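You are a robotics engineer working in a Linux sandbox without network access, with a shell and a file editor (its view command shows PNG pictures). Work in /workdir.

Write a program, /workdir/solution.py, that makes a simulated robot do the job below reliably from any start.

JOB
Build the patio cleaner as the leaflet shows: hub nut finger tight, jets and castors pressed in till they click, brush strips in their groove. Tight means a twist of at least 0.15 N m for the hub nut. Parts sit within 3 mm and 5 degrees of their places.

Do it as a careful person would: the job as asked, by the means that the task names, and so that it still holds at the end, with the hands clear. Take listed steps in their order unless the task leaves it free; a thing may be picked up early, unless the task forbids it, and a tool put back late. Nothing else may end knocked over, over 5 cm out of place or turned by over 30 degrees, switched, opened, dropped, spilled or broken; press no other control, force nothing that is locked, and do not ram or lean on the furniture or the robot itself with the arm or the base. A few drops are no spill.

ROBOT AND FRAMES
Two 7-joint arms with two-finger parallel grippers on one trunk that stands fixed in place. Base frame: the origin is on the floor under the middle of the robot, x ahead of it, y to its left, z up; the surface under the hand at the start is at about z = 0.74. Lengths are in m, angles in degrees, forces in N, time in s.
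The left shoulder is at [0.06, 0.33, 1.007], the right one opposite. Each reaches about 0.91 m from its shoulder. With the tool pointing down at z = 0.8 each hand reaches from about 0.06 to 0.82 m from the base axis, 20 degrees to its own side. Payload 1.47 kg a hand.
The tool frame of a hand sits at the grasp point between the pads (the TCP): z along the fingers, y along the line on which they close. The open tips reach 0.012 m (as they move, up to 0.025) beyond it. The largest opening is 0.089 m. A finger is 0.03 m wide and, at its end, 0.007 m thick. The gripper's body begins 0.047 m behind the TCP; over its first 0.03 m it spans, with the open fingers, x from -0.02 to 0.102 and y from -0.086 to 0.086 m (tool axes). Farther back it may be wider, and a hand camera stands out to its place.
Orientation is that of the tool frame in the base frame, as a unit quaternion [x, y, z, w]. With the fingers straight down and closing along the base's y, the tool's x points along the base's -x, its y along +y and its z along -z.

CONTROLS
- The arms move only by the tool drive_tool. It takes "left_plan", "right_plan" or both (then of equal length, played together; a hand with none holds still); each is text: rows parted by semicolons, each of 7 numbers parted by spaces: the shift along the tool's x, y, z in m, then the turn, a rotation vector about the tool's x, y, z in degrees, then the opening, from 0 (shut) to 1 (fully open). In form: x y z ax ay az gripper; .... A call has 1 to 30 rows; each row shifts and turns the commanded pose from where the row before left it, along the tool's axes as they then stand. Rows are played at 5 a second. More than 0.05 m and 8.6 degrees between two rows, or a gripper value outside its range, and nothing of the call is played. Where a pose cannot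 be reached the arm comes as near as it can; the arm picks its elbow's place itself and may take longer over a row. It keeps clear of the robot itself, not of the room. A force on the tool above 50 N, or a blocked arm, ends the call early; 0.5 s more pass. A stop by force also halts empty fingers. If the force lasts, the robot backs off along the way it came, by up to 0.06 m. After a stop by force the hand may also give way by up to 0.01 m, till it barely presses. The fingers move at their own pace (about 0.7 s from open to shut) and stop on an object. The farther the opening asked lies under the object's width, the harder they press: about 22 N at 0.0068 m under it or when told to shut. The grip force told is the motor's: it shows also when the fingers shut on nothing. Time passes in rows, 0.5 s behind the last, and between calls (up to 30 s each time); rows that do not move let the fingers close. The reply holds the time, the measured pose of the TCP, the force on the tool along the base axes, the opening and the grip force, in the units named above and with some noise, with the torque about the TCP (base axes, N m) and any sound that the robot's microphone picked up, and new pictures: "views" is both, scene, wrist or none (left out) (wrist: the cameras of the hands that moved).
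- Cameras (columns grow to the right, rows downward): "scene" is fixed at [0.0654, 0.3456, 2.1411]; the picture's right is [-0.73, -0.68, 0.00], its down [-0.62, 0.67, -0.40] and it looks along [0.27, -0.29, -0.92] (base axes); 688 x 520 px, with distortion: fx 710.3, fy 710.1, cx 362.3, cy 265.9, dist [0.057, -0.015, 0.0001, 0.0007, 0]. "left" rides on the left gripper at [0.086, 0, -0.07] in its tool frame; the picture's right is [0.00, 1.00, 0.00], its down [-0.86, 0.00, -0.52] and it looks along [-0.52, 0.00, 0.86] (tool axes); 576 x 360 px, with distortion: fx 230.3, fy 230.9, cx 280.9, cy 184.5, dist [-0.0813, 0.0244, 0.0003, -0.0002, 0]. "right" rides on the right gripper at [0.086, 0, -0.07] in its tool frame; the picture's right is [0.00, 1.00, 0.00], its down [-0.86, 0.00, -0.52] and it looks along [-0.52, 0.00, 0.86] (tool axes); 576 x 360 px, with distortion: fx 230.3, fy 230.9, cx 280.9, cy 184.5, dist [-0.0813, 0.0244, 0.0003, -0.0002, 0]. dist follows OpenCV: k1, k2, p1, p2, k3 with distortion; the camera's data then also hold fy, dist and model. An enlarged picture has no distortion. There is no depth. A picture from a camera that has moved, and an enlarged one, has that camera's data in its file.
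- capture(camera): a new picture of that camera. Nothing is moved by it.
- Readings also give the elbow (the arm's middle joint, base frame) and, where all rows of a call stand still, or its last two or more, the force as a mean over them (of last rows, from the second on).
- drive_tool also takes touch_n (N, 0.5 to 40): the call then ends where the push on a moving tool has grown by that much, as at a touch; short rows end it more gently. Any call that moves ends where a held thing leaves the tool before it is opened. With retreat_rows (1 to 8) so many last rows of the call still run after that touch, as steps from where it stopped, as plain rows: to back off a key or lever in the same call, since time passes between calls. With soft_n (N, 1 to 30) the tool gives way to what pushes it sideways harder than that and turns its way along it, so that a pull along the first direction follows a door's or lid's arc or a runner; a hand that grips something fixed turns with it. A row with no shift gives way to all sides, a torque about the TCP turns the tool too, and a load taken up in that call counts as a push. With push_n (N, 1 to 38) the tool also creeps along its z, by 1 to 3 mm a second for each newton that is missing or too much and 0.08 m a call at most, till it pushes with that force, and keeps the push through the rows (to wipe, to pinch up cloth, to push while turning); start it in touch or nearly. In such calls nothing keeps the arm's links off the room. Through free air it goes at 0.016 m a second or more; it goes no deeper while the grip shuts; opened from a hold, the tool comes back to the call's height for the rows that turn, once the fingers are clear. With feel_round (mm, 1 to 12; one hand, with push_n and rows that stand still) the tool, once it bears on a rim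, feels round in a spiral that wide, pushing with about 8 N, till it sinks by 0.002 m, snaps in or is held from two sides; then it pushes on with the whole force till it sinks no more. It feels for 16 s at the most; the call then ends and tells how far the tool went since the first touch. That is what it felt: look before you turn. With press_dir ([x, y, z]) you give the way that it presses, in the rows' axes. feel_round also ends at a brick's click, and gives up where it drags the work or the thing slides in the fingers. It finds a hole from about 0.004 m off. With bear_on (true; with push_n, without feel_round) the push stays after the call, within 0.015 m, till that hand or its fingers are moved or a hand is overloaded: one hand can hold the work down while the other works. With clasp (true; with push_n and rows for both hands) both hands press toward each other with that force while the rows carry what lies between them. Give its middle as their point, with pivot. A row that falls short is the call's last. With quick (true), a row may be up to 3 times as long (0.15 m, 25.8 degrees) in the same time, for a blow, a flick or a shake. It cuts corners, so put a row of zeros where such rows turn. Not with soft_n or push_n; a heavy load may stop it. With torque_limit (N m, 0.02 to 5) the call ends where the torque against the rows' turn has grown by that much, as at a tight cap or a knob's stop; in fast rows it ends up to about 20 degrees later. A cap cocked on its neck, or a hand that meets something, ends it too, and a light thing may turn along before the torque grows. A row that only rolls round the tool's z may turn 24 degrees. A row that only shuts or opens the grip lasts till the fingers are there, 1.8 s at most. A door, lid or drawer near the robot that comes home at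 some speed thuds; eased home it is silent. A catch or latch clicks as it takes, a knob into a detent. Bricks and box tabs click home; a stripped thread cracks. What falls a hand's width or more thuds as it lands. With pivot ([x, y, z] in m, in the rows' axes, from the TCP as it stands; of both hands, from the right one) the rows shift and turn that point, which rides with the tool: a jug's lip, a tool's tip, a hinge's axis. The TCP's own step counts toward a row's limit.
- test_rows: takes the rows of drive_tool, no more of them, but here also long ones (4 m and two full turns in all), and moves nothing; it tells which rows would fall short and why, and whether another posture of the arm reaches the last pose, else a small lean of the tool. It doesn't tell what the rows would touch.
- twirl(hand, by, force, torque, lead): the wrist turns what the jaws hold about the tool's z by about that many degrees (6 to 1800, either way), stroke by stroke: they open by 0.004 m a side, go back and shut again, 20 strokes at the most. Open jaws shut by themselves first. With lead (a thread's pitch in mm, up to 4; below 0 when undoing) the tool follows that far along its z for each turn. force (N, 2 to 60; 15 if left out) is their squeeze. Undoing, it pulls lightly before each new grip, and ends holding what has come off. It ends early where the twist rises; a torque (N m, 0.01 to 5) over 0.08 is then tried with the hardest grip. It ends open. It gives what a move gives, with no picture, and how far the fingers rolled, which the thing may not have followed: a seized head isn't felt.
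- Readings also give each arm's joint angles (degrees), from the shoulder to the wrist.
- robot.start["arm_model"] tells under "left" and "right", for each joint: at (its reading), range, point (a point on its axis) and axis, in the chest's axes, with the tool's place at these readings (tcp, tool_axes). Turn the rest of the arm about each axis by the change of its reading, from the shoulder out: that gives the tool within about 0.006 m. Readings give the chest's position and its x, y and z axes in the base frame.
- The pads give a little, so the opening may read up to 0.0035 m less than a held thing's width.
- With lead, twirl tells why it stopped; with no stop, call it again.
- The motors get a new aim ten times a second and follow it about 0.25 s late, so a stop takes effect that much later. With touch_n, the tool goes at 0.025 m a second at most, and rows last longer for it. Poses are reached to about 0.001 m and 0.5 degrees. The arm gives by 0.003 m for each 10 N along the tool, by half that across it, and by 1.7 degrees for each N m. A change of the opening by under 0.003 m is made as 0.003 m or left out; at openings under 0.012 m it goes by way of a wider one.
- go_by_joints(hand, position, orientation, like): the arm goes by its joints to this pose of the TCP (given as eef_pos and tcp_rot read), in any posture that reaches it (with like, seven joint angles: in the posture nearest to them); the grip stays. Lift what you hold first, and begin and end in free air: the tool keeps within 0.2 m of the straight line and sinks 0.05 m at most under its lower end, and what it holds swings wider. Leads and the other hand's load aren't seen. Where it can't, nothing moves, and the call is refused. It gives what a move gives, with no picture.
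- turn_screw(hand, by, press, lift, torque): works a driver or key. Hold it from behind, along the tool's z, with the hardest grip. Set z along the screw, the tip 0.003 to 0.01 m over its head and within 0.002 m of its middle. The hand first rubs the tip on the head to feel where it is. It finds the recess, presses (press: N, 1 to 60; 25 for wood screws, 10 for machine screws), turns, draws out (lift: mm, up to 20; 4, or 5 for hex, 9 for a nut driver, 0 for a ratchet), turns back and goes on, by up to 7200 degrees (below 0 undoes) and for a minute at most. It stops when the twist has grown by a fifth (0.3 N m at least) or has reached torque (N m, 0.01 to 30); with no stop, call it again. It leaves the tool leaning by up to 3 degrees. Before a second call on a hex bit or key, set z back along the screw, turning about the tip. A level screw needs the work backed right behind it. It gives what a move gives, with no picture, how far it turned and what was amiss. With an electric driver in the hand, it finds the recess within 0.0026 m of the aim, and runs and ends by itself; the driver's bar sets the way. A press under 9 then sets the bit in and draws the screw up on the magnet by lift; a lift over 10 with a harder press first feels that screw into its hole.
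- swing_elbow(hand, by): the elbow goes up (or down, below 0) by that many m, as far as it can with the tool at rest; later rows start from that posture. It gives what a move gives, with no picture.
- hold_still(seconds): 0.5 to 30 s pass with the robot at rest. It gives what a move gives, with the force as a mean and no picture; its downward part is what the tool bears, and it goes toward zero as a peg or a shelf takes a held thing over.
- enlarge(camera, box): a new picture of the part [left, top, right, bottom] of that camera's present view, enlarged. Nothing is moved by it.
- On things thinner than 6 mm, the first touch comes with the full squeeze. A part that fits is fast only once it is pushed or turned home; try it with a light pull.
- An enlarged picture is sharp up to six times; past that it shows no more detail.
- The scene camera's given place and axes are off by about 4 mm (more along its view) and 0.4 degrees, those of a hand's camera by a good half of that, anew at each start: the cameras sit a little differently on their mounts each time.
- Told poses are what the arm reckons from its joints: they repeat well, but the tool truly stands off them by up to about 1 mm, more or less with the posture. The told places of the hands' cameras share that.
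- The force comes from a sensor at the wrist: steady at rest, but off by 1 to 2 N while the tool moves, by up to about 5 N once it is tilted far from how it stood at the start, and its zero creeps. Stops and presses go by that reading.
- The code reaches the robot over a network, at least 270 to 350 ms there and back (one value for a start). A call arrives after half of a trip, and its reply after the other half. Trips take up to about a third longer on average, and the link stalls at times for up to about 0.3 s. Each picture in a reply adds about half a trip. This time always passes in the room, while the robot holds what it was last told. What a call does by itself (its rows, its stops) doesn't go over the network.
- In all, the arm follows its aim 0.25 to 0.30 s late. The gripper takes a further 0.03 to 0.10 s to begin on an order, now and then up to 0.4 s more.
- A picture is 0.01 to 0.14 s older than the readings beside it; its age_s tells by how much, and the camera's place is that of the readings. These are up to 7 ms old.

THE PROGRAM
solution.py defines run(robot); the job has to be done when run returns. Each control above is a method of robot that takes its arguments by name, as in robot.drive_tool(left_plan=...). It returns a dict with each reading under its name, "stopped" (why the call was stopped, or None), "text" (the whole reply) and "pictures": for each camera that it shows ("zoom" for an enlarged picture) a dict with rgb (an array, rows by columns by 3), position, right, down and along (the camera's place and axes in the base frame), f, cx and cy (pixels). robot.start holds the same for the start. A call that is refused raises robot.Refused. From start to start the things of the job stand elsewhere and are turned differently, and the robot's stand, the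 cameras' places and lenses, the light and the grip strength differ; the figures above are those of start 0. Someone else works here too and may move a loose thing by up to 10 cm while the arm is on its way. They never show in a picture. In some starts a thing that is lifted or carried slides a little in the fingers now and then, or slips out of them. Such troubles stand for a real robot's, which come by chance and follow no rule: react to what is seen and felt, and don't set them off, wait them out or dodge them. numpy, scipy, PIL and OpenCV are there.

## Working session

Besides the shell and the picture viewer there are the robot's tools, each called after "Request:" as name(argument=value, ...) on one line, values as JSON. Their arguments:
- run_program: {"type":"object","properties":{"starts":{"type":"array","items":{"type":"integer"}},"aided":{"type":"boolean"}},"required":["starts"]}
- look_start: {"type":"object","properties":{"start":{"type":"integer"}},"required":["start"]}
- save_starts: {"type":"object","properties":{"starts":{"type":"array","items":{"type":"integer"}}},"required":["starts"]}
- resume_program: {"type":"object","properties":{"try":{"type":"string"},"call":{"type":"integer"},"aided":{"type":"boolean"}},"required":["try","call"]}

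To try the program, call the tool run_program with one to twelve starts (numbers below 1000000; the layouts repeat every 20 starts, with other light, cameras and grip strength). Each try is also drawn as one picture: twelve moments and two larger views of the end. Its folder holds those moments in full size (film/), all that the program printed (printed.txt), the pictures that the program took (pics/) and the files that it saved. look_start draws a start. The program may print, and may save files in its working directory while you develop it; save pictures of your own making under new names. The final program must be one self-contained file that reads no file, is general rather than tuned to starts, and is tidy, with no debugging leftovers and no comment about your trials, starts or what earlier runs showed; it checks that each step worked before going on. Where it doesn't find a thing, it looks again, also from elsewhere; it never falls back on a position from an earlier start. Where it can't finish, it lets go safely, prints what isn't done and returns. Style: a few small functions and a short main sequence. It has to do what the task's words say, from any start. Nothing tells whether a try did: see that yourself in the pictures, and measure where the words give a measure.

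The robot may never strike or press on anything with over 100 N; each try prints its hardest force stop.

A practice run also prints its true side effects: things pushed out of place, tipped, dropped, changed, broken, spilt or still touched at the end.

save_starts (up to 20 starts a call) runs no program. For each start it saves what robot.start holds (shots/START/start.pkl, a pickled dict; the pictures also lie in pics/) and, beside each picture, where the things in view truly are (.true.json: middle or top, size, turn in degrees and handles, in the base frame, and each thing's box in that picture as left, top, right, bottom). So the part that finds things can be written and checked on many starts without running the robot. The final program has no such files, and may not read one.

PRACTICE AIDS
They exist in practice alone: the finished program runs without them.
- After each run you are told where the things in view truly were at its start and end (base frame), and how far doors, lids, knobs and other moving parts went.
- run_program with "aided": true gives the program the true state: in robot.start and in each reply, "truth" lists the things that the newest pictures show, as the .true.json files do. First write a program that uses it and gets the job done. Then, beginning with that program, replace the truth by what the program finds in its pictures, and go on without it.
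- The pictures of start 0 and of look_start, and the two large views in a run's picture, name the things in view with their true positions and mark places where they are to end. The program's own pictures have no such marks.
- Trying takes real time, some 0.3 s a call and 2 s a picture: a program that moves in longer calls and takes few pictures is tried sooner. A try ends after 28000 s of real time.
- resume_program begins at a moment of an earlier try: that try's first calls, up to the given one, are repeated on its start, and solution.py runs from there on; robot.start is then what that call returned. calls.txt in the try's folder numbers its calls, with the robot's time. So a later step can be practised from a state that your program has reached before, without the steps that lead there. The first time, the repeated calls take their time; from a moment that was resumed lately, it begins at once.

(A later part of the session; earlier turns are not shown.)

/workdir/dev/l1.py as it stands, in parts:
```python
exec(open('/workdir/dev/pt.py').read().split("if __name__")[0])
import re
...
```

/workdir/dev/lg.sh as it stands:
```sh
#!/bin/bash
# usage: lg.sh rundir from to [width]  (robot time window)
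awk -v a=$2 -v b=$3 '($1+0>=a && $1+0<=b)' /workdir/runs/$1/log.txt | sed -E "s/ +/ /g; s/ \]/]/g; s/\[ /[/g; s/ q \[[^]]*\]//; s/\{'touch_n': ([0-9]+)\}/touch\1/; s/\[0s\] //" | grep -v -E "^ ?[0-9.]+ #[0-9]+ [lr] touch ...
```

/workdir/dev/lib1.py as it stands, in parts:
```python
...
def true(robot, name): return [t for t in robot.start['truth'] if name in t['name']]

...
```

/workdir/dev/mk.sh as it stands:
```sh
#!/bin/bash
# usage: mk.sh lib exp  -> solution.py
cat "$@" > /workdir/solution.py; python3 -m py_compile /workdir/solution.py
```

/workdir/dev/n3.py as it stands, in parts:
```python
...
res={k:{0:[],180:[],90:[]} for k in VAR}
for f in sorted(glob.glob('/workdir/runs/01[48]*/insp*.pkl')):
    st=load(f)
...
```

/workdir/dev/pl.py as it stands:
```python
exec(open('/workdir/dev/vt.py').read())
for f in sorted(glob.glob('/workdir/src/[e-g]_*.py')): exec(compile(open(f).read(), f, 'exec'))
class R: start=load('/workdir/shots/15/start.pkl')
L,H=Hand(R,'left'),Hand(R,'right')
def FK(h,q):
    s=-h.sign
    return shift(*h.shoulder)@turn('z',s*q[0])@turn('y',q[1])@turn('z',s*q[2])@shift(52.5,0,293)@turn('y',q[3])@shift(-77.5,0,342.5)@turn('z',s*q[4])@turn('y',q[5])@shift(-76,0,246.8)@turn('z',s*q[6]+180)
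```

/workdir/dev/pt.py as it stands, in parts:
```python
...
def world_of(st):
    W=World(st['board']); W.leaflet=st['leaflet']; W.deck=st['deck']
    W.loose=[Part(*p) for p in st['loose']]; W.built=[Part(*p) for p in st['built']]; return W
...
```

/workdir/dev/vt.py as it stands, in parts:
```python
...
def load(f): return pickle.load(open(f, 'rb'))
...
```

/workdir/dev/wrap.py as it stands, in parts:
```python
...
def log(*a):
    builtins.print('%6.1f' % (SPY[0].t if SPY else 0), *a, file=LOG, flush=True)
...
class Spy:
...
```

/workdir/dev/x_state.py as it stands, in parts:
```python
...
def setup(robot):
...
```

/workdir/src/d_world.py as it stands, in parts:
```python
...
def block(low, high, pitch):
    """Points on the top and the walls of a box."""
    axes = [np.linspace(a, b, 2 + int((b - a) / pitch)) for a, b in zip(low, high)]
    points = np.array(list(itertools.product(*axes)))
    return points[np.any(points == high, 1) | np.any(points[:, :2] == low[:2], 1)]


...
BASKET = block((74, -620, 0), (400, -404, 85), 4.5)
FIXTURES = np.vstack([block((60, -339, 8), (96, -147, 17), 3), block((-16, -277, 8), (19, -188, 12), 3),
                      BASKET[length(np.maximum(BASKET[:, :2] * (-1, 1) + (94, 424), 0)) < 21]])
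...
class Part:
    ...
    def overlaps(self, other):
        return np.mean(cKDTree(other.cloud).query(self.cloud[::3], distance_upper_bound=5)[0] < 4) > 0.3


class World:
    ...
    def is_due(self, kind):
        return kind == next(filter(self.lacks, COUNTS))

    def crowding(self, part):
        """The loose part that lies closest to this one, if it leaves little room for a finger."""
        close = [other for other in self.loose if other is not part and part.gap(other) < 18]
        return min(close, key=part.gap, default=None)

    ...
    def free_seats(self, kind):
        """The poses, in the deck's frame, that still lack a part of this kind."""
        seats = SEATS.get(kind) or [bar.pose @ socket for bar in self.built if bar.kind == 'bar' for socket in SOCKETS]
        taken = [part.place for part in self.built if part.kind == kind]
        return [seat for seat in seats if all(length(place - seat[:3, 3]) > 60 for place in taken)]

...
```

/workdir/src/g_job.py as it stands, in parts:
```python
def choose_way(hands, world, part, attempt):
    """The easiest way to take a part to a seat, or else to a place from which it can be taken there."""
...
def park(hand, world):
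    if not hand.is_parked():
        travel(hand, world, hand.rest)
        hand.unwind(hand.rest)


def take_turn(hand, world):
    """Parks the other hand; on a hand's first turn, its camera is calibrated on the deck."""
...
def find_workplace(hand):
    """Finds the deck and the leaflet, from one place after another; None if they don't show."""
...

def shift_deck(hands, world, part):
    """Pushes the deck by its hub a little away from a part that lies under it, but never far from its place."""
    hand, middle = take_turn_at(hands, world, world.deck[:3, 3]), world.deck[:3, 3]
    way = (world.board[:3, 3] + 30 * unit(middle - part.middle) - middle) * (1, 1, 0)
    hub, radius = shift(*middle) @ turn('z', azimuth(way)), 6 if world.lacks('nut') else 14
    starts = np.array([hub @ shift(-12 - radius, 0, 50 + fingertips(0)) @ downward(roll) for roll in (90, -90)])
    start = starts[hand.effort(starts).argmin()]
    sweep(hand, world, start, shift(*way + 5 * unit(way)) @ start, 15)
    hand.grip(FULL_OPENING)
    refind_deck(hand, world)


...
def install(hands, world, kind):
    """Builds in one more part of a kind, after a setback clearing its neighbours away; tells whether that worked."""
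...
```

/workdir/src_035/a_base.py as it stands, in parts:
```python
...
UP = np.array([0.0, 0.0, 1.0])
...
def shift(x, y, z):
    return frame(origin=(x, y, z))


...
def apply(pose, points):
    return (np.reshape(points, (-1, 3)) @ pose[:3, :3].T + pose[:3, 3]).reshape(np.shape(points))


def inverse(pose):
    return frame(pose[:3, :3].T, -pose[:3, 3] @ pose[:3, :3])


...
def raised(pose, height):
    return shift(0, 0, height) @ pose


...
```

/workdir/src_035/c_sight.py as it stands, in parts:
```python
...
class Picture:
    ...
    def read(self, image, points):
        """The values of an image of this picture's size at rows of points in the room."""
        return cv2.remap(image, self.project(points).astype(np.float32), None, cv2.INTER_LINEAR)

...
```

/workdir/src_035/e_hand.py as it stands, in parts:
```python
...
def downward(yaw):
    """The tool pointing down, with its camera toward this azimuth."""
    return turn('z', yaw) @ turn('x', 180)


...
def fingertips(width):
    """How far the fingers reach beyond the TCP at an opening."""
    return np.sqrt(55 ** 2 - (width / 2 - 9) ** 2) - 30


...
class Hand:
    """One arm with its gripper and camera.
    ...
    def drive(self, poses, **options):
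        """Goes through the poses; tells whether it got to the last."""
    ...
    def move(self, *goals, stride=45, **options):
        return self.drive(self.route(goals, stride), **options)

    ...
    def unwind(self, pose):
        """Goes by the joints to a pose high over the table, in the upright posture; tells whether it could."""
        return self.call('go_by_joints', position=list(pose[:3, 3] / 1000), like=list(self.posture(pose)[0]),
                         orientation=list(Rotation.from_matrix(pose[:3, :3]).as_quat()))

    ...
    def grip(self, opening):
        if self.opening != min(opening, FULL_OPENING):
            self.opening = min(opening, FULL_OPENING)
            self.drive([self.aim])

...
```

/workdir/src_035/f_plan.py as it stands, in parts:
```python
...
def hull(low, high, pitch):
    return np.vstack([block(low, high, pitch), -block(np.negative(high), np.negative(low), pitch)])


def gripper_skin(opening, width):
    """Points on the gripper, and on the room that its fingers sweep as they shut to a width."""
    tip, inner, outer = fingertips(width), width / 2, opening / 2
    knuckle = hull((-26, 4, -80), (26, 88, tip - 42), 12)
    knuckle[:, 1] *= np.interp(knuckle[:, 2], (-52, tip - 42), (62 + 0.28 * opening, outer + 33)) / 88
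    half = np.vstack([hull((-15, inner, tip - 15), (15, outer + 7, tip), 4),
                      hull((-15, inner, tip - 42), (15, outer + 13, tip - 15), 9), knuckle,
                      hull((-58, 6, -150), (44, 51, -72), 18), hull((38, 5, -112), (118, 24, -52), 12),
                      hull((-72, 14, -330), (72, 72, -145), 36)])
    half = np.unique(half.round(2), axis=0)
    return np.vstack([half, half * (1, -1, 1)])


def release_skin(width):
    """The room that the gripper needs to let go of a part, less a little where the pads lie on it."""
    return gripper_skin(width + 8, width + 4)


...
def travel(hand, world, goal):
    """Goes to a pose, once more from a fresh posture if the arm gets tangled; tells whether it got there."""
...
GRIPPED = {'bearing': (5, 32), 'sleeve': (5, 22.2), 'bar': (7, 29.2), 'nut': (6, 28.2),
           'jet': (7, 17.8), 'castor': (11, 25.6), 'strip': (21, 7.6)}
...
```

```bash
cd /workdir && python3 - <<'E'
import json,glob,numpy as np
for s in range(20):
    T={}
    for f in glob.glob(f'shots/{s}/pics/*.true.json'):
        d=json.load(open(f)); d=d if isinstance(d,list) else d.get('things',d)
        for t in d: T[(t['name'],tuple(np.round(t.get('centre',t.get('middle')),2)))]=t
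    dk=[t for t in T.values() if 'deck' in t['name']]
    if not dk: continue
    c=np.array(dk[0]['centre'][:2])*1000
    near=[(t['name'].split()[-1],tuple((np.array(t['centre'][:2])*1000-c).round().astype(int).tolist())) for t in T.values() if 'deck' not in t['name'] and 'board' not in t['name']]
    print(s,c,[n for n in near if -60<n[1][0]<170 and -400<n[1][1]<-100], len(near))
E
```

```text
0 [545. -50.] [('sleeve', (21, -292)), ('bar', (-58, -283)), ('jet', (124, -153)), ('castor', (6, -160)), ('castor', (119, -235)), ('castor', (23, -346)), ('castor', (147, -370))] 14
1 [445.   0.] [('sleeve', (-20, -312)), ('jet', (40, -282)), ('castor', (155, -180)), ('castor', (78, -217)), ('castor', (125, -243)), ('castor', (116, -314))] 14
2 [445. -50.] [('jet', (2, -205)), ('jet', (118, -259)), ('castor', (159, -174)), ('castor', (34, -167)), ('castor', (5, -353)), ('castor', (64, -360))] 14
3 [595.   0.] [('jet', (2, -205)), ('jet', (83, -358)), ('castor', (127, -165)), ('castor', (37, -145)), ('castor', (-25, -252)), ('castor', (0, -344))] 14
4 [495. 100.] [('jet', (110, -142)), ('jet', (9, -391)), ('castor', (132, -184)), ('castor', (143, -130)), ('castor', (40, -305)), ('castor', (163, -304))] 14
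5 [595. -50.] [('jet', (42, -282)), ('castor', (41, -161)), ('castor', (78, -217)), ('castor', (-4, -300))] 14
6 [495.   0.] [('sleeve', (33, -268)), ('jet', (129, -165)), ('castor', (39, -169)), ('castor', (152, -226)), ('castor', (122, -342))] 14
7 [545.  50.] [('jet', (125, -184)), ('jet', (-7, -290)), ('castor', (-27, -158)), ('castor', (122, -253)), ('castor', (124, -332))] 14
8 [ 495. -100.] [('sleeve', (22, -309)), ('jet', (-27, -266)), ('castor', (-27, -195)), ('castor', (29, -165)), ('castor', (109, -254))] 14
9 [495. 100.] [('jet', (41, -263)), ('castor', (-2, -165)), ('castor', (42, -318))] 14
10 [495.   0.] [('sleeve', (10, -301)), ('nut', (17, -348)), ('jet', (2, -171)), ('castor', (144, -180)), ('castor', (78, -217)), ('castor', (104, -385)), ('castor', (-49, -245))] 14
11 [545.   0.] [('sleeve', (-2, -311)), ('castor', (128, -171))] 14
12 [445. -50.] [('nut', (8, -305)), ('jet', (35, -236)), ('jet', (124, -266)), ('castor', (37, -167)), ('castor', (-50, -276))] 14
13 [495.   0.] [('sleeve', (24, -303)), ('jet', (7, -146)), ('castor', (161, -180)), ('castor', (119, -230)), ('castor', (-27, -348)), ('castor', (118, -321))] 14
14 [495.  50.] [('sleeve', (30, -304)), ('jet', (110, -167)), ('jet', (-28, -307)), ('castor', (-15, -152)), ('castor', (39, -163)), ('castor', (150, -345)), ('castor', (39, -348))] 14
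15 [ 445. -100.] [('sleeve', (6, -335)), ('jet', (125, -203)), ('jet', (36, -249)), ('castor', (158, -153)), ('castor', (37, -192)), ('castor', (124, -270)), ('castor', (37, -334))] 14
16 [545.  50.] [('nut', (18, -306)), ('jet', (134, -187)), ('jet', (34, -351)), ('castor', (-14, -152)), ('castor', (37, -190)), ('castor', (119, -371)), ('castor', (148, -269))] 14
17 [545.  50.] [('sleeve', (33, -316)), ('jet', (124, -236)), ('jet', (47, -246)), ('castor', (37, -150)), ('castor', (158, -186))] 14
18 [ 495. -100.] [('sleeve', (-14, -347)), ('jet', (157, -217)), ('jet', (-19, -308)), ('castor', (22, -164)), ('castor', (167, -190)), ('castor', (37, -350)), ('castor', (112, -333))] 14
19 [495.   0.] [('sleeve', (-27, -350)), ('jet', (-27, -168)), ('jet', (134, -315)), ('castor', (78, -165)), ('castor', (166, -195)), ('castor', (131, -357))] 14
```

```bash
cd /workdir && cat > dev/x_exp.py <<'E'
def run(robot):
    robot = Spy(robot)
    left, right = hands = Hand(robot, 'left'), Hand(robot, 'right')
    left.other, right.other = right, left
    right.unwind(right.rest)
    world = find_workplace(left); take_turn(right, world); h = right
    B = shift(*world.board[:3, 3])
    def probe(tag, at, yaw, way, opening, depths, top, far):
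        h.grip(opening); tip = fingertips(max(h.width, 0))
        travel(h, world, B @ shift(*at, 80 + tip) @ downward(yaw))
        for d in depths:
            s = B @ shift(*at, top - d + tip) @ downward(yaw)
            h.move(s, stride=8, touch_n=4); h.drive([h.aim] * 3)
            ok = h.move(shift(*np.array(way) * far) @ h.aim, stride=0.8, touch_n=1.5)
            h.drive([h.aim] * 2)
            log('PROBE', tag, 'd', d, 'w%.1f' % h.width, ok, (h.pose[:3, 3] - B[:3, 3] - tip * UP).round(1), h.reply['right_ft_force'])
            h.move(shift(*np.array(way) * -6) @ h.aim, stride=4)
            at = (h.aim[:3, 3] - B[:3, 3])[:2] - np.array(way)[:2] * 2
        h.move(raised(h.aim, 60))
    h.grip(0); travel(h, world, B @ shift(78, -295, 50 + fingertips(0)) @ downward(-90))
    h.move(raised(h.aim, -28)); h.move(raised(h.aim, -12), stride=0.8, touch_n=2); log('PROBE top', (h.pose[:3, 3] - B[:3, 3] - fingertips(0) * UP).round(1)); h.move(raised(h.aim, 40))
    probe('thick', (112, -295), -90, (-1, 0, 0), 0, (2, 4, 6, 7, 8, 9, 10, 12, 15), 17, 20)
    probe('thick28', (126, -295), -90, (-1, 0, 0), 28, (3, 6, 10, 15), 17, 20)
    probe('wide', (118, -295), 0, (-1, 0, 0), 0, (2, 6, 10, 15), 17, 20)
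    probe('rim', (0, -140), 0, (0, 1, 0), 0, (4, 12, 18, 24, 30, 36, 4), 41.5, 22)
    probe('rimwide', (0, -145), -90, (0, 1, 0), 0, (4, 18, 30, 36, 4), 41.5, 22)
E
dev/mk.sh src/[a-g]_*.py dev/wrap.py dev/x_exp.py
```

```text
(no output)
```

Request:
run_program(starts=[11], aided=true)

```text
start 11: the program ran to its end; ended at 362 s after 186 calls; force stops 0; side effects: none; picture: runs/037_start11/film.png
truly, at the start (base frame, m): ball bearing middle [0.396, -0.173, 0.755], turned 64.0 degrees; nylon sleeve middle [0.543, -0.311, 0.755], turned -149.0 degrees; spray bar middle [0.477, -0.25, 0.758], turned -90.0 degrees; brush strip middle [0.433, 0.24, 0.766], turned -90.0 degrees; brush strip middle [0.477, 0.282, 0.766], turned 90.0 degrees; brush strip middle [0.557, 0.24, 0.766], turned -90.0 degrees; brush strip middle [0.61, 0.285, 0.766], turned 88.0 degrees; hub nut middle [0.395, -0.326, 0.757], turned 29.0 degrees; water jet middle [0.689, 0.019, 0.749], turned -155.0 degrees; water jet middle [0.382, -0.003, 0.759], turned 179.0 degrees; ball castor middle [0.735, -0.163, 0.753], turned 141.0 degrees; ball castor middle [0.673, -0.171, 0.764], turned -93.0 degrees; ball castor middle [0.391, -0.223, 0.763], turned 101.0 degrees; ball castor middle [0.802, -0.285, 0.753], turned 5.0 degrees; cleaner deck middle [0.545, 0.0, 0.779], turned -90.0 degrees; cleaner job board middle [0.525, 0.0, 0.754], turned -90.0 degrees
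truly, at the end (base frame, m): ball bearing middle [0.396, -0.173, 0.755], turned 64.0 degrees; nylon sleeve middle [0.543, -0.311, 0.755], turned -149.0 degrees; spray bar middle [0.477, -0.25, 0.758], turned -90.0 degrees; brush strip middle [0.433, 0.24, 0.766], turned -90.0 degrees; brush strip middle [0.477, 0.282, 0.766], turned 90.0 degrees; brush strip middle [0.557, 0.24, 0.766], turned -90.0 degrees; brush strip middle [0.61, 0.285, 0.766], turned 88.0 degrees; hub nut middle [0.395, -0.326, 0.757], turned 29.0 degrees; water jet middle [0.689, 0.019, 0.749], turned -155.0 degrees; water jet middle [0.382, -0.003, 0.759], turned 179.0 degrees; ball castor middle [0.735, -0.163, 0.753], turned 141.0 degrees; ball castor middle [0.673, -0.171, 0.764], turned -93.0 degrees; ball castor middle [0.391, -0.223, 0.764], turned 101.0 degrees; ball castor middle [0.802, -0.285, 0.753], turned 5.0 degrees; cleaner deck middle [0.545, 0.003, 0.779], turned -90.0 degrees; cleaner job board middle [0.525, 0.0, 0.754], turned -90.0 degrees
```

```bash
cd /workdir && grep PROBE runs/037_start11/log.txt | cut -c1-150
```

```text
  77.9 PROBE top [  78.8 -294.3   18.4]
  91.0 PROBE thick d 2 w0.0 False [ 102.1 -294.7   15. ] [0.4, 0.3, 0.1]
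  99.4 PROBE thick d 4 w0.0 False [ 102.1 -294.9   13.1] [0.3, 0.1, -0.2]
 107.7 PROBE thick d 6 w0.0 False [ 102.7 -295.    11.1] [-0.1, 0.0, 0.6]
 114.6 PROBE thick d 7 w0.0 False [ 108.8 -294.8    9.9] [0.1, 0.1, 0.0]
 123.0 PROBE thick d 8 w0.0 False [ 108.6 -295.     8.4] [0.1, 0.2, -0.3]
 131.3 PROBE thick d 9 w0.0 False [ 108.8 -295.     8.3] [0.2, 0.3, 0.1]
 139.6 PROBE thick d 10 w0.0 False [ 108.7 -294.9    6.8] [0.4, 0.5, -0.1]
 147.9 PROBE thick d 12 w0.0 False [ 108.7 -294.7    5.3] [-0.1, 0.1, 0.1]
 156.4 PROBE thick d 15 w0.0 False [ 108.8 -294.9    1.8] [0.0, 0.2, 0.2]
 171.9 PROBE thick28 d 3 w27.6 False [ 116.9 -295.1   14.5] [0.8, 0.1, 0.1]
 180.4 PROBE thick28 d 6 w28.0 False [ 117.  -295.    11.6] [0.3, 0.5, 0.5]
 187.0 PROBE thick28 d 10 w28.0 False [ 123.2 -295.    10.8] [0.0, 0.2, -0.2]
 195.6 PROBE thick28 d 15 w28.0 False [ 123.6 -295.1    2.3] [0.4, 0.0, 0.2]
 212.9 PROBE wide d 2 w0.0 False [ 110.6 -295.    14.3] [-0.1, 0.3, 0.0]
 221.3 PROBE wide d 6 w0.0 False [ 110.5 -294.9   11. ] [-0.1, 0.3, -0.1]
 229.7 PROBE wide d 10 w0.0 False [ 110.5 -295.2    7. ] [0.2, 0.4, 0.1]
 238.2 PROBE wide d 15 w0.0 False [ 110.6 -294.8    2.4] [0.3, 0.4, -0.2]
 253.7 PROBE rim d 4 w0.0 False [   0.1 -125.3   36.9] [-0.3, 0.5, 0.0]
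 260.4 PROBE rim d 12 w0.0 False [   0.3 -131.6   34.9] [-0.2, 0.0, 0.1]
 269.0 PROBE rim d 18 w0.0 False [  -0.6 -131.9   23.5] [-0.4, 0.1, 0.1]
 277.6 PROBE rim d 24 w0.0 False [  -0.2 -131.9   17.6] [-0.3, 0.2, 0.1]
 286.3 PROBE rim d 30 w0.0 False [  -0.3 -131.7   11.7] [-0.2, 0.5, -0.1]
 295.0 PROBE rim d 36 w0.0 False [   0.3 -130.9    5.3] [-0.3, 0.4, 0.2]
 306.5 PROBE rim d 4 w0.0 False [   0.2 -124.2   37.3] [-0.3, 0.6, -0.1]
 322.8 PROBE rimwide d 4 w0.0 False [  -0.4 -132.3   37.2] [-0.2, 0.4, 0.1]
 331.7 PROBE rimwide d 18 w0.0 False [  -0.2 -131.9   23.5] [-0.2, 0.1, -0.1]
 340.7 PROBE rimwide d 30 w0.0 False [   0.4 -131.5   11.9] [-0.4, 0.2, 0.0]
 349.3 PROBE rimwide d 36 w0.0 False [  -0.4 -131.5    5.3] [-0.1, 0.3, 0.2]
 359.1 PROBE rimwide d 4 w0.0 False [  -0.2 -130.8   37.3] [-0.1, 0.1, 0.0]
```

```bash
cd /workdir && export OMP_NUM_THREADS=1; sed -n '/if __name__/,$p' dev/pt.py; sed -n '/W.built.append(Part(kind,W.free_seats/,/if __name__/p' dev/pt.py; ls dev/cache_* | wc -l; ls dev/cache_* | tr '\n' ' '
```

```text
if __name__=='__main__':
    with Pool(2) as P:
        for r in P.imap(one,sorted(sum([glob.glob('/workdir/runs/'+g) for g in sys.argv[1].split(',')],[]))): print(r,flush=True)
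            if not W.built or W.built[-1].kind!=kind: W.built.append(Part(kind,W.free_seats(kind)[0]))
    return 'tmax %.0f '%tmax+' | '.join(out)
def one(d):
    cv2.setNumThreads(1); return os.path.basename(d)+' '+simulate(surveyed(d))
if __name__=='__main__':
15
dev/cache_009_start13.pkl dev/cache_010_start1.pkl dev/cache_010_start10.pkl dev/cache_010_start15.pkl dev/cache_010_start16.pkl dev/cache_010_start2.pkl dev/cache_010_start3.pkl dev/cache_010_start5.pkl dev/cache_010_start8.pkl dev/cache_014_start0.pkl dev/cache_014_start1.pkl dev/cache_014_start14.pkl dev/cache_014_start16.pkl dev/cache_014_start3.pkl dev/cache_014_start8.pkl 
```

```bash
cd /workdir && export OMP_NUM_THREADS=1; python3 - <<'E'
p='/workdir/src/f_plan.py'; s=open(p).read()
a='''    half = np.vstack([hull((-15, inner, tip - 15), (15, outer + 7, tip), 4),
                      hull((-15, inner, tip - 42), (15, outer + 13, tip - 15), 9), knuckle,
'''
b='''    half = np.vstack([hull((-15, inner, tip - 8), (15, outer + 6.5, tip), 4.5),
                      hull((-15, inner, tip - 42), (15, outer + 13, tip - 8), 9), knuckle,
'''
assert a in s; open(p,'w').write(s.replace(a,b))
p='/workdir/src/d_world.py'; s=open(p).read()
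a='block((60, -339, 8), (96, -147, 17), 3)'
assert a in s; open(p,'w').write(s.replace(a,'block((60, -339, 8), (96, -147, 18), 3)'))
p='/workdir/src/g_job.py'; s=open(p).read()
a='''hub @ shift(-12 - radius, 0, 50 + fingertips(0))'''
assert a in s; s=s.replace(a,'hub @ shift(-18 - radius, 0, 46 + fingertips(0))')
open(p,'w').write(s)
E
cat > dev/p8.py <<'E'
exec(open('/workdir/dev/pt.py').read().split("if __name__")[0])
new=gripper_skin
src=open('/workdir/src_035/f_plan.py').read(); exec(src[src.index('def gripper_skin'):src.index('def release_skin')]); old=gripper_skin
def from_insp(f):
    st=load(f)
    if st['found'] is None: return None,None
    W=world_of(st); p=Part(st['kind'],st['found'])
    W.loose=[o for o in W.loose if not (o.kind==p.kind and o.overlaps(p))]
    return W,p
def one(f):
    global gripper_skin
    cv2.setNumThreads(1); W,p=from_insp(f)
    if W is None or not W.free_seats(p.kind) and W.is_due(p.kind): return None
    out=[]
    for gripper_skin in (old,new):
        try: w=choose_way((L,H),W,p,0)
        except Exception as e: return f+repr(e)
        out.append((w.cost if w else 99, 'NONE' if not w else 'c%.0f w%.0f+%.0f %s %s'%(w.cost,w.width,w.opening-w.width,apply(inverse(w.start)@p.pose,GRIPPED[p.kind][0]*UP).round(),'' if w.to_seat else 'RELAY')))
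    if abs(out[0][0]-out[1][0])>4: return '%s %s | %s | %s'%(f[14:-4],p.kind,out[0][1],out[1][1])
    return ''
fs=sorted(sum([glob.glob('/workdir/runs/'+g+'/insp*.pkl') for g in sys.argv[1].split(',')],[]))
fs=[f for f in fs if not ('start68' in f and int(f[-7:-4])>106)]
with Pool(2) as P: r=P.map(one,fs,4)
print(len(r),sum(x=='' for x in r)); print('\n'.join(x for x in r if x))
E
time python3 dev/p8.py '035_start*,034_start5[0257],034_start63,034_start7[134],034_start96'
```

```text
403 389
034_start52/insp066 jet | NONE | c42 w18+4 [10.  0. 24.] RELAY
034_start52/insp071 jet | c21 w18+10 [-10.   0.  19.]  | c17 w18+10 [-10.   0.  22.] 
034_start55/insp063 jet | c44 w10+4 [23. -0. 18.] RELAY | c58 w24+6 [10.  6. 22.] RELAY
034_start57/insp100 castor | c41 w26+4 [10. -0. 24.] RELAY | c36 w26+4 [10. -0. 24.] RELAY
034_start63/insp036 bar | c20 w29+4 [-0.  0. 24.]  | NONE
035_start60/insp108 castor | c37 w42+10 [10.  5. 21.] RELAY | c32 w42+10 [-5. -5. 21.] RELAY
035_start62/insp070 jet | c28 w18+10 [-10.  -0.  22.] RELAY | c32 w24+10 [-5.  6. 22.] RELAY
035_start62/insp080 jet | c28 w18+10 [-10.   0.  22.] RELAY | c32 w24+10 [-5.  6. 22.] RELAY
035_start62/insp085 jet | c28 w18+10 [-10.  -0.  22.] RELAY | c32 w24+10 [-5.  6. 22.] RELAY
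035_start64/insp111 castor | c27 w42+10 [10. -5. 16.] RELAY | c32 w10+10 [32.  0. 15.] RELAY
035_start70/insp063 jet | c26 w18+10 [ 5. -0. 24.]  | c30 w18+10 [ 0. -0. 19.] RELAY
035_start70/insp073 jet | c44 w24+4 [-10.  -6.  19.] RELAY | c50 w24+4 [-5. -6. 24.] RELAY
real	8m50.379s
user	15m46.385s
sys	1m8.712s
```

```bash
cd /workdir && python3 - <<'E'
p='/workdir/src/g_job.py'; s=open(p).read()
a='''        shift_deck(hands, world, part)
    else:
'''
assert a in s; s=s.replace(a,'''        shift_deck(hands, world, part)
    elif attempt % 4 or not world.crowding(part):
''')
open(p,'w').write(s)
E
cat > dev/x_exp.py <<'E'
def run(robot):
    hands, world = setup(robot)
    try:
        install(hands, world, 'jet')
        for hand in hands: park(hand, world)
    except Exception:
        import traceback; log(traceback.format_exc())
E
dev/mk.sh src/[a-g]_*.py dev/wrap.py dev/trace.py dev/x_state.py dev/x_exp.py
```

```text
(no output)
```

Request:
resume_program(try="035_start68", call=394, aided=true)

```text
start 68: the program ran to its end; ended at 1243 s after 65 calls; force stops 0; side effects: none; picture: runs/038_start68/film.png
truly, at the start (base frame, m): ball bearing middle [0.315, -0.284, 0.753], turned -30.0 degrees; nylon sleeve middle [0.517, -0.409, 0.755], turned 83.0 degrees; spray bar middle [0.427, -0.35, 0.758], turned -90.0 degrees; brush strip middle [0.387, 0.174, 0.766], turned -93.0 degrees; brush strip middle [0.446, 0.14, 0.766], turned -90.0 degrees; brush strip middle [0.508, 0.14, 0.766], turned -90.0 degrees; brush strip middle [0.62, 0.208, 0.764], turned -178.0 degrees; hub nut middle [0.363, -0.416, 0.757], turned 113.0 degrees; water jet middle [0.652, -0.19, 0.749], turned -26.0 degrees; water jet middle [0.467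, -0.366, 0.759], turned -33.0 degrees; ball castor middle [0.468, -0.296, 0.765], turned -157.0 degrees; ball castor middle [0.524, -0.265, 0.764], turned -90.0 degrees; ball castor middle [0.603, -0.354, 0.763], turned 180.0 degrees; ball castor middle [0.563, -0.5, 0.753], turned -85.0 degrees; cleaner deck middle [0.495, -0.1, 0.779], turned -90.0 degrees; cleaner job board middle [0.475, -0.1, 0.754], turned -90.0 degrees
truly, at the end (base frame, m): ball bearing middle [0.496, -0.07, 0.765], turned -29.0 degrees; nylon sleeve middle [0.496, -0.07, 0.775], turned 99.0 degrees; spray bar middle [0.495, -0.07, 0.788], turned 91.0 degrees; brush strip middle [0.387, 0.174, 0.766], turned -93.0 degrees; brush strip middle [0.446, 0.14, 0.766], turned -90.0 degrees; brush strip middle [0.508, 0.14, 0.766], turned -90.0 degrees; brush strip middle [0.62, 0.208, 0.764], turned -178.0 degrees; hub nut middle [0.495, -0.07, 0.804], turned 160.0 degrees; water jet middle [0.497, -0.153, 0.798], turned 121.0 degrees; water jet middle [0.493, 0.013, 0.798], turned -13.0 degrees; ball castor middle [0.536, 0.305, 0.753], turned -59.0 degrees; ball castor middle [0.524, -0.265, 0.764], turned -90.0 degrees; ball castor middle [0.603, -0.354, 0.763], turned 180.0 degrees; ball castor middle [0.563, -0.5, 0.753], turned -85.0 degrees
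```

```bash
cd /workdir; dev/lg.sh 038_start68 0 3000 190 | head -40
```

```text
1104.2 inspect z2 #5 [1s] jet [494 -219 760] err [-0.7 0.8 0.6] tilt 93/93 yaw 65.2/67.0 q0.69
1104.2 choose_way z2 #5 [1s] NONE
1124.8 follow_deck z3 #13 [1s] False deck [494 -101 779] err [-1.2 -31. 0.4] tilt 0/0 yaw 1.0/-89.0
1124.8 follow_deck z3 #13 [2s] True deck [495 -69 779] err [-0. 0.7 -0.] tilt 0/0 yaw 1.2/-89.0
1124.8 shift_deck z3 #13 [5s] SHIFTED deck [495 -69 779] err [-0. 0.7 -0.] tilt 0/0 yaw 1.2/-89.0
1137.7 inspect z5 #17 [1s] jet [495 -219 759] err [-0.5 0.5 0.2] tilt 93/93 yaw 65.0/67.0 q0.64
1137.7 choose_way z5 #18 [2s] c26.6 r [506 -225 780] lean 30 cam-30 roll -38 w18+10 in hand [5. 0. 22.]
1154.9 pick z6 #26 ok w17.6 fit q0.78 d [-0.6 -0.1 0.1 -0. -0. 0.3]
1174.1 measure_held z7 #31 jet [493 13 822] err [-0.2 0.9 -1.] tilt 1/1 yaw -178.4/150.0 q0.83 slide [-0.7 0.2 0.6 0.1 1.3 0.2]
1174.1 follow_deck z8 #32 True deck [495 -69 780] err [0.3 0.8 0.7] tilt 0/0 yaw 1.2/-89.0
1187.0 measure_held z9 #36 jet [491 14 824] err [-0.8 0.3 -1.5] tilt 0/1 yaw 17.9/-14.0 q0.83 slide [-0.2 0. 0.1 -0. 0.1 -0.1]
1187.0 follow_deck z10 #37 True deck [495 -69 779] err [-0.3 0.6 -0.2] tilt 0/0 yaw 1.2/-89.0
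1187.0 line_up z10 #37 [1s] r [485 34 815] lean 62 cam+62 roll -112
1191.9 lower_in z10 #39 True off [0. 0. 0.]
1191.9 measure_held z11 #40 jet [492 13 802] err [-0.5 -0.1 -0.6] tilt 0/0 yaw 17.1/-15.0 q0.82 slide [0. -0. -0.1 0. -0.3 0.2]
1208.7 #47 r {'push_n': 14} [493.2 13.6 829.5] w0.0 F [-0.6 -1.1 14.1] ['heard: snap']
1209.8 press_home z11 #48 True
1225.3 follow_deck z15 #59 [4s] True deck [495 -70 779] err [0. 0.5 0.2] tilt 0/0 yaw 1.2/-89.0
1225.3 look_at_seat z15 #59 [5s] jet [493 13 798] err [-0.5 0. 0.3] tilt 0/0 yaw 91.6/-13.0 q0.72 off [-0.4 -0.2 0.3] ['bar 90.4']
1225.3 install z15 #59 [17s] ======== jet True
```

```bash
cd /workdir && dev/mk.sh src/[a-g]_*.py dev/wrap.py dev/trace.py; df -h /workdir | tail -1
```

```text
/dev/vda        252G   17G   66G  20% /
```

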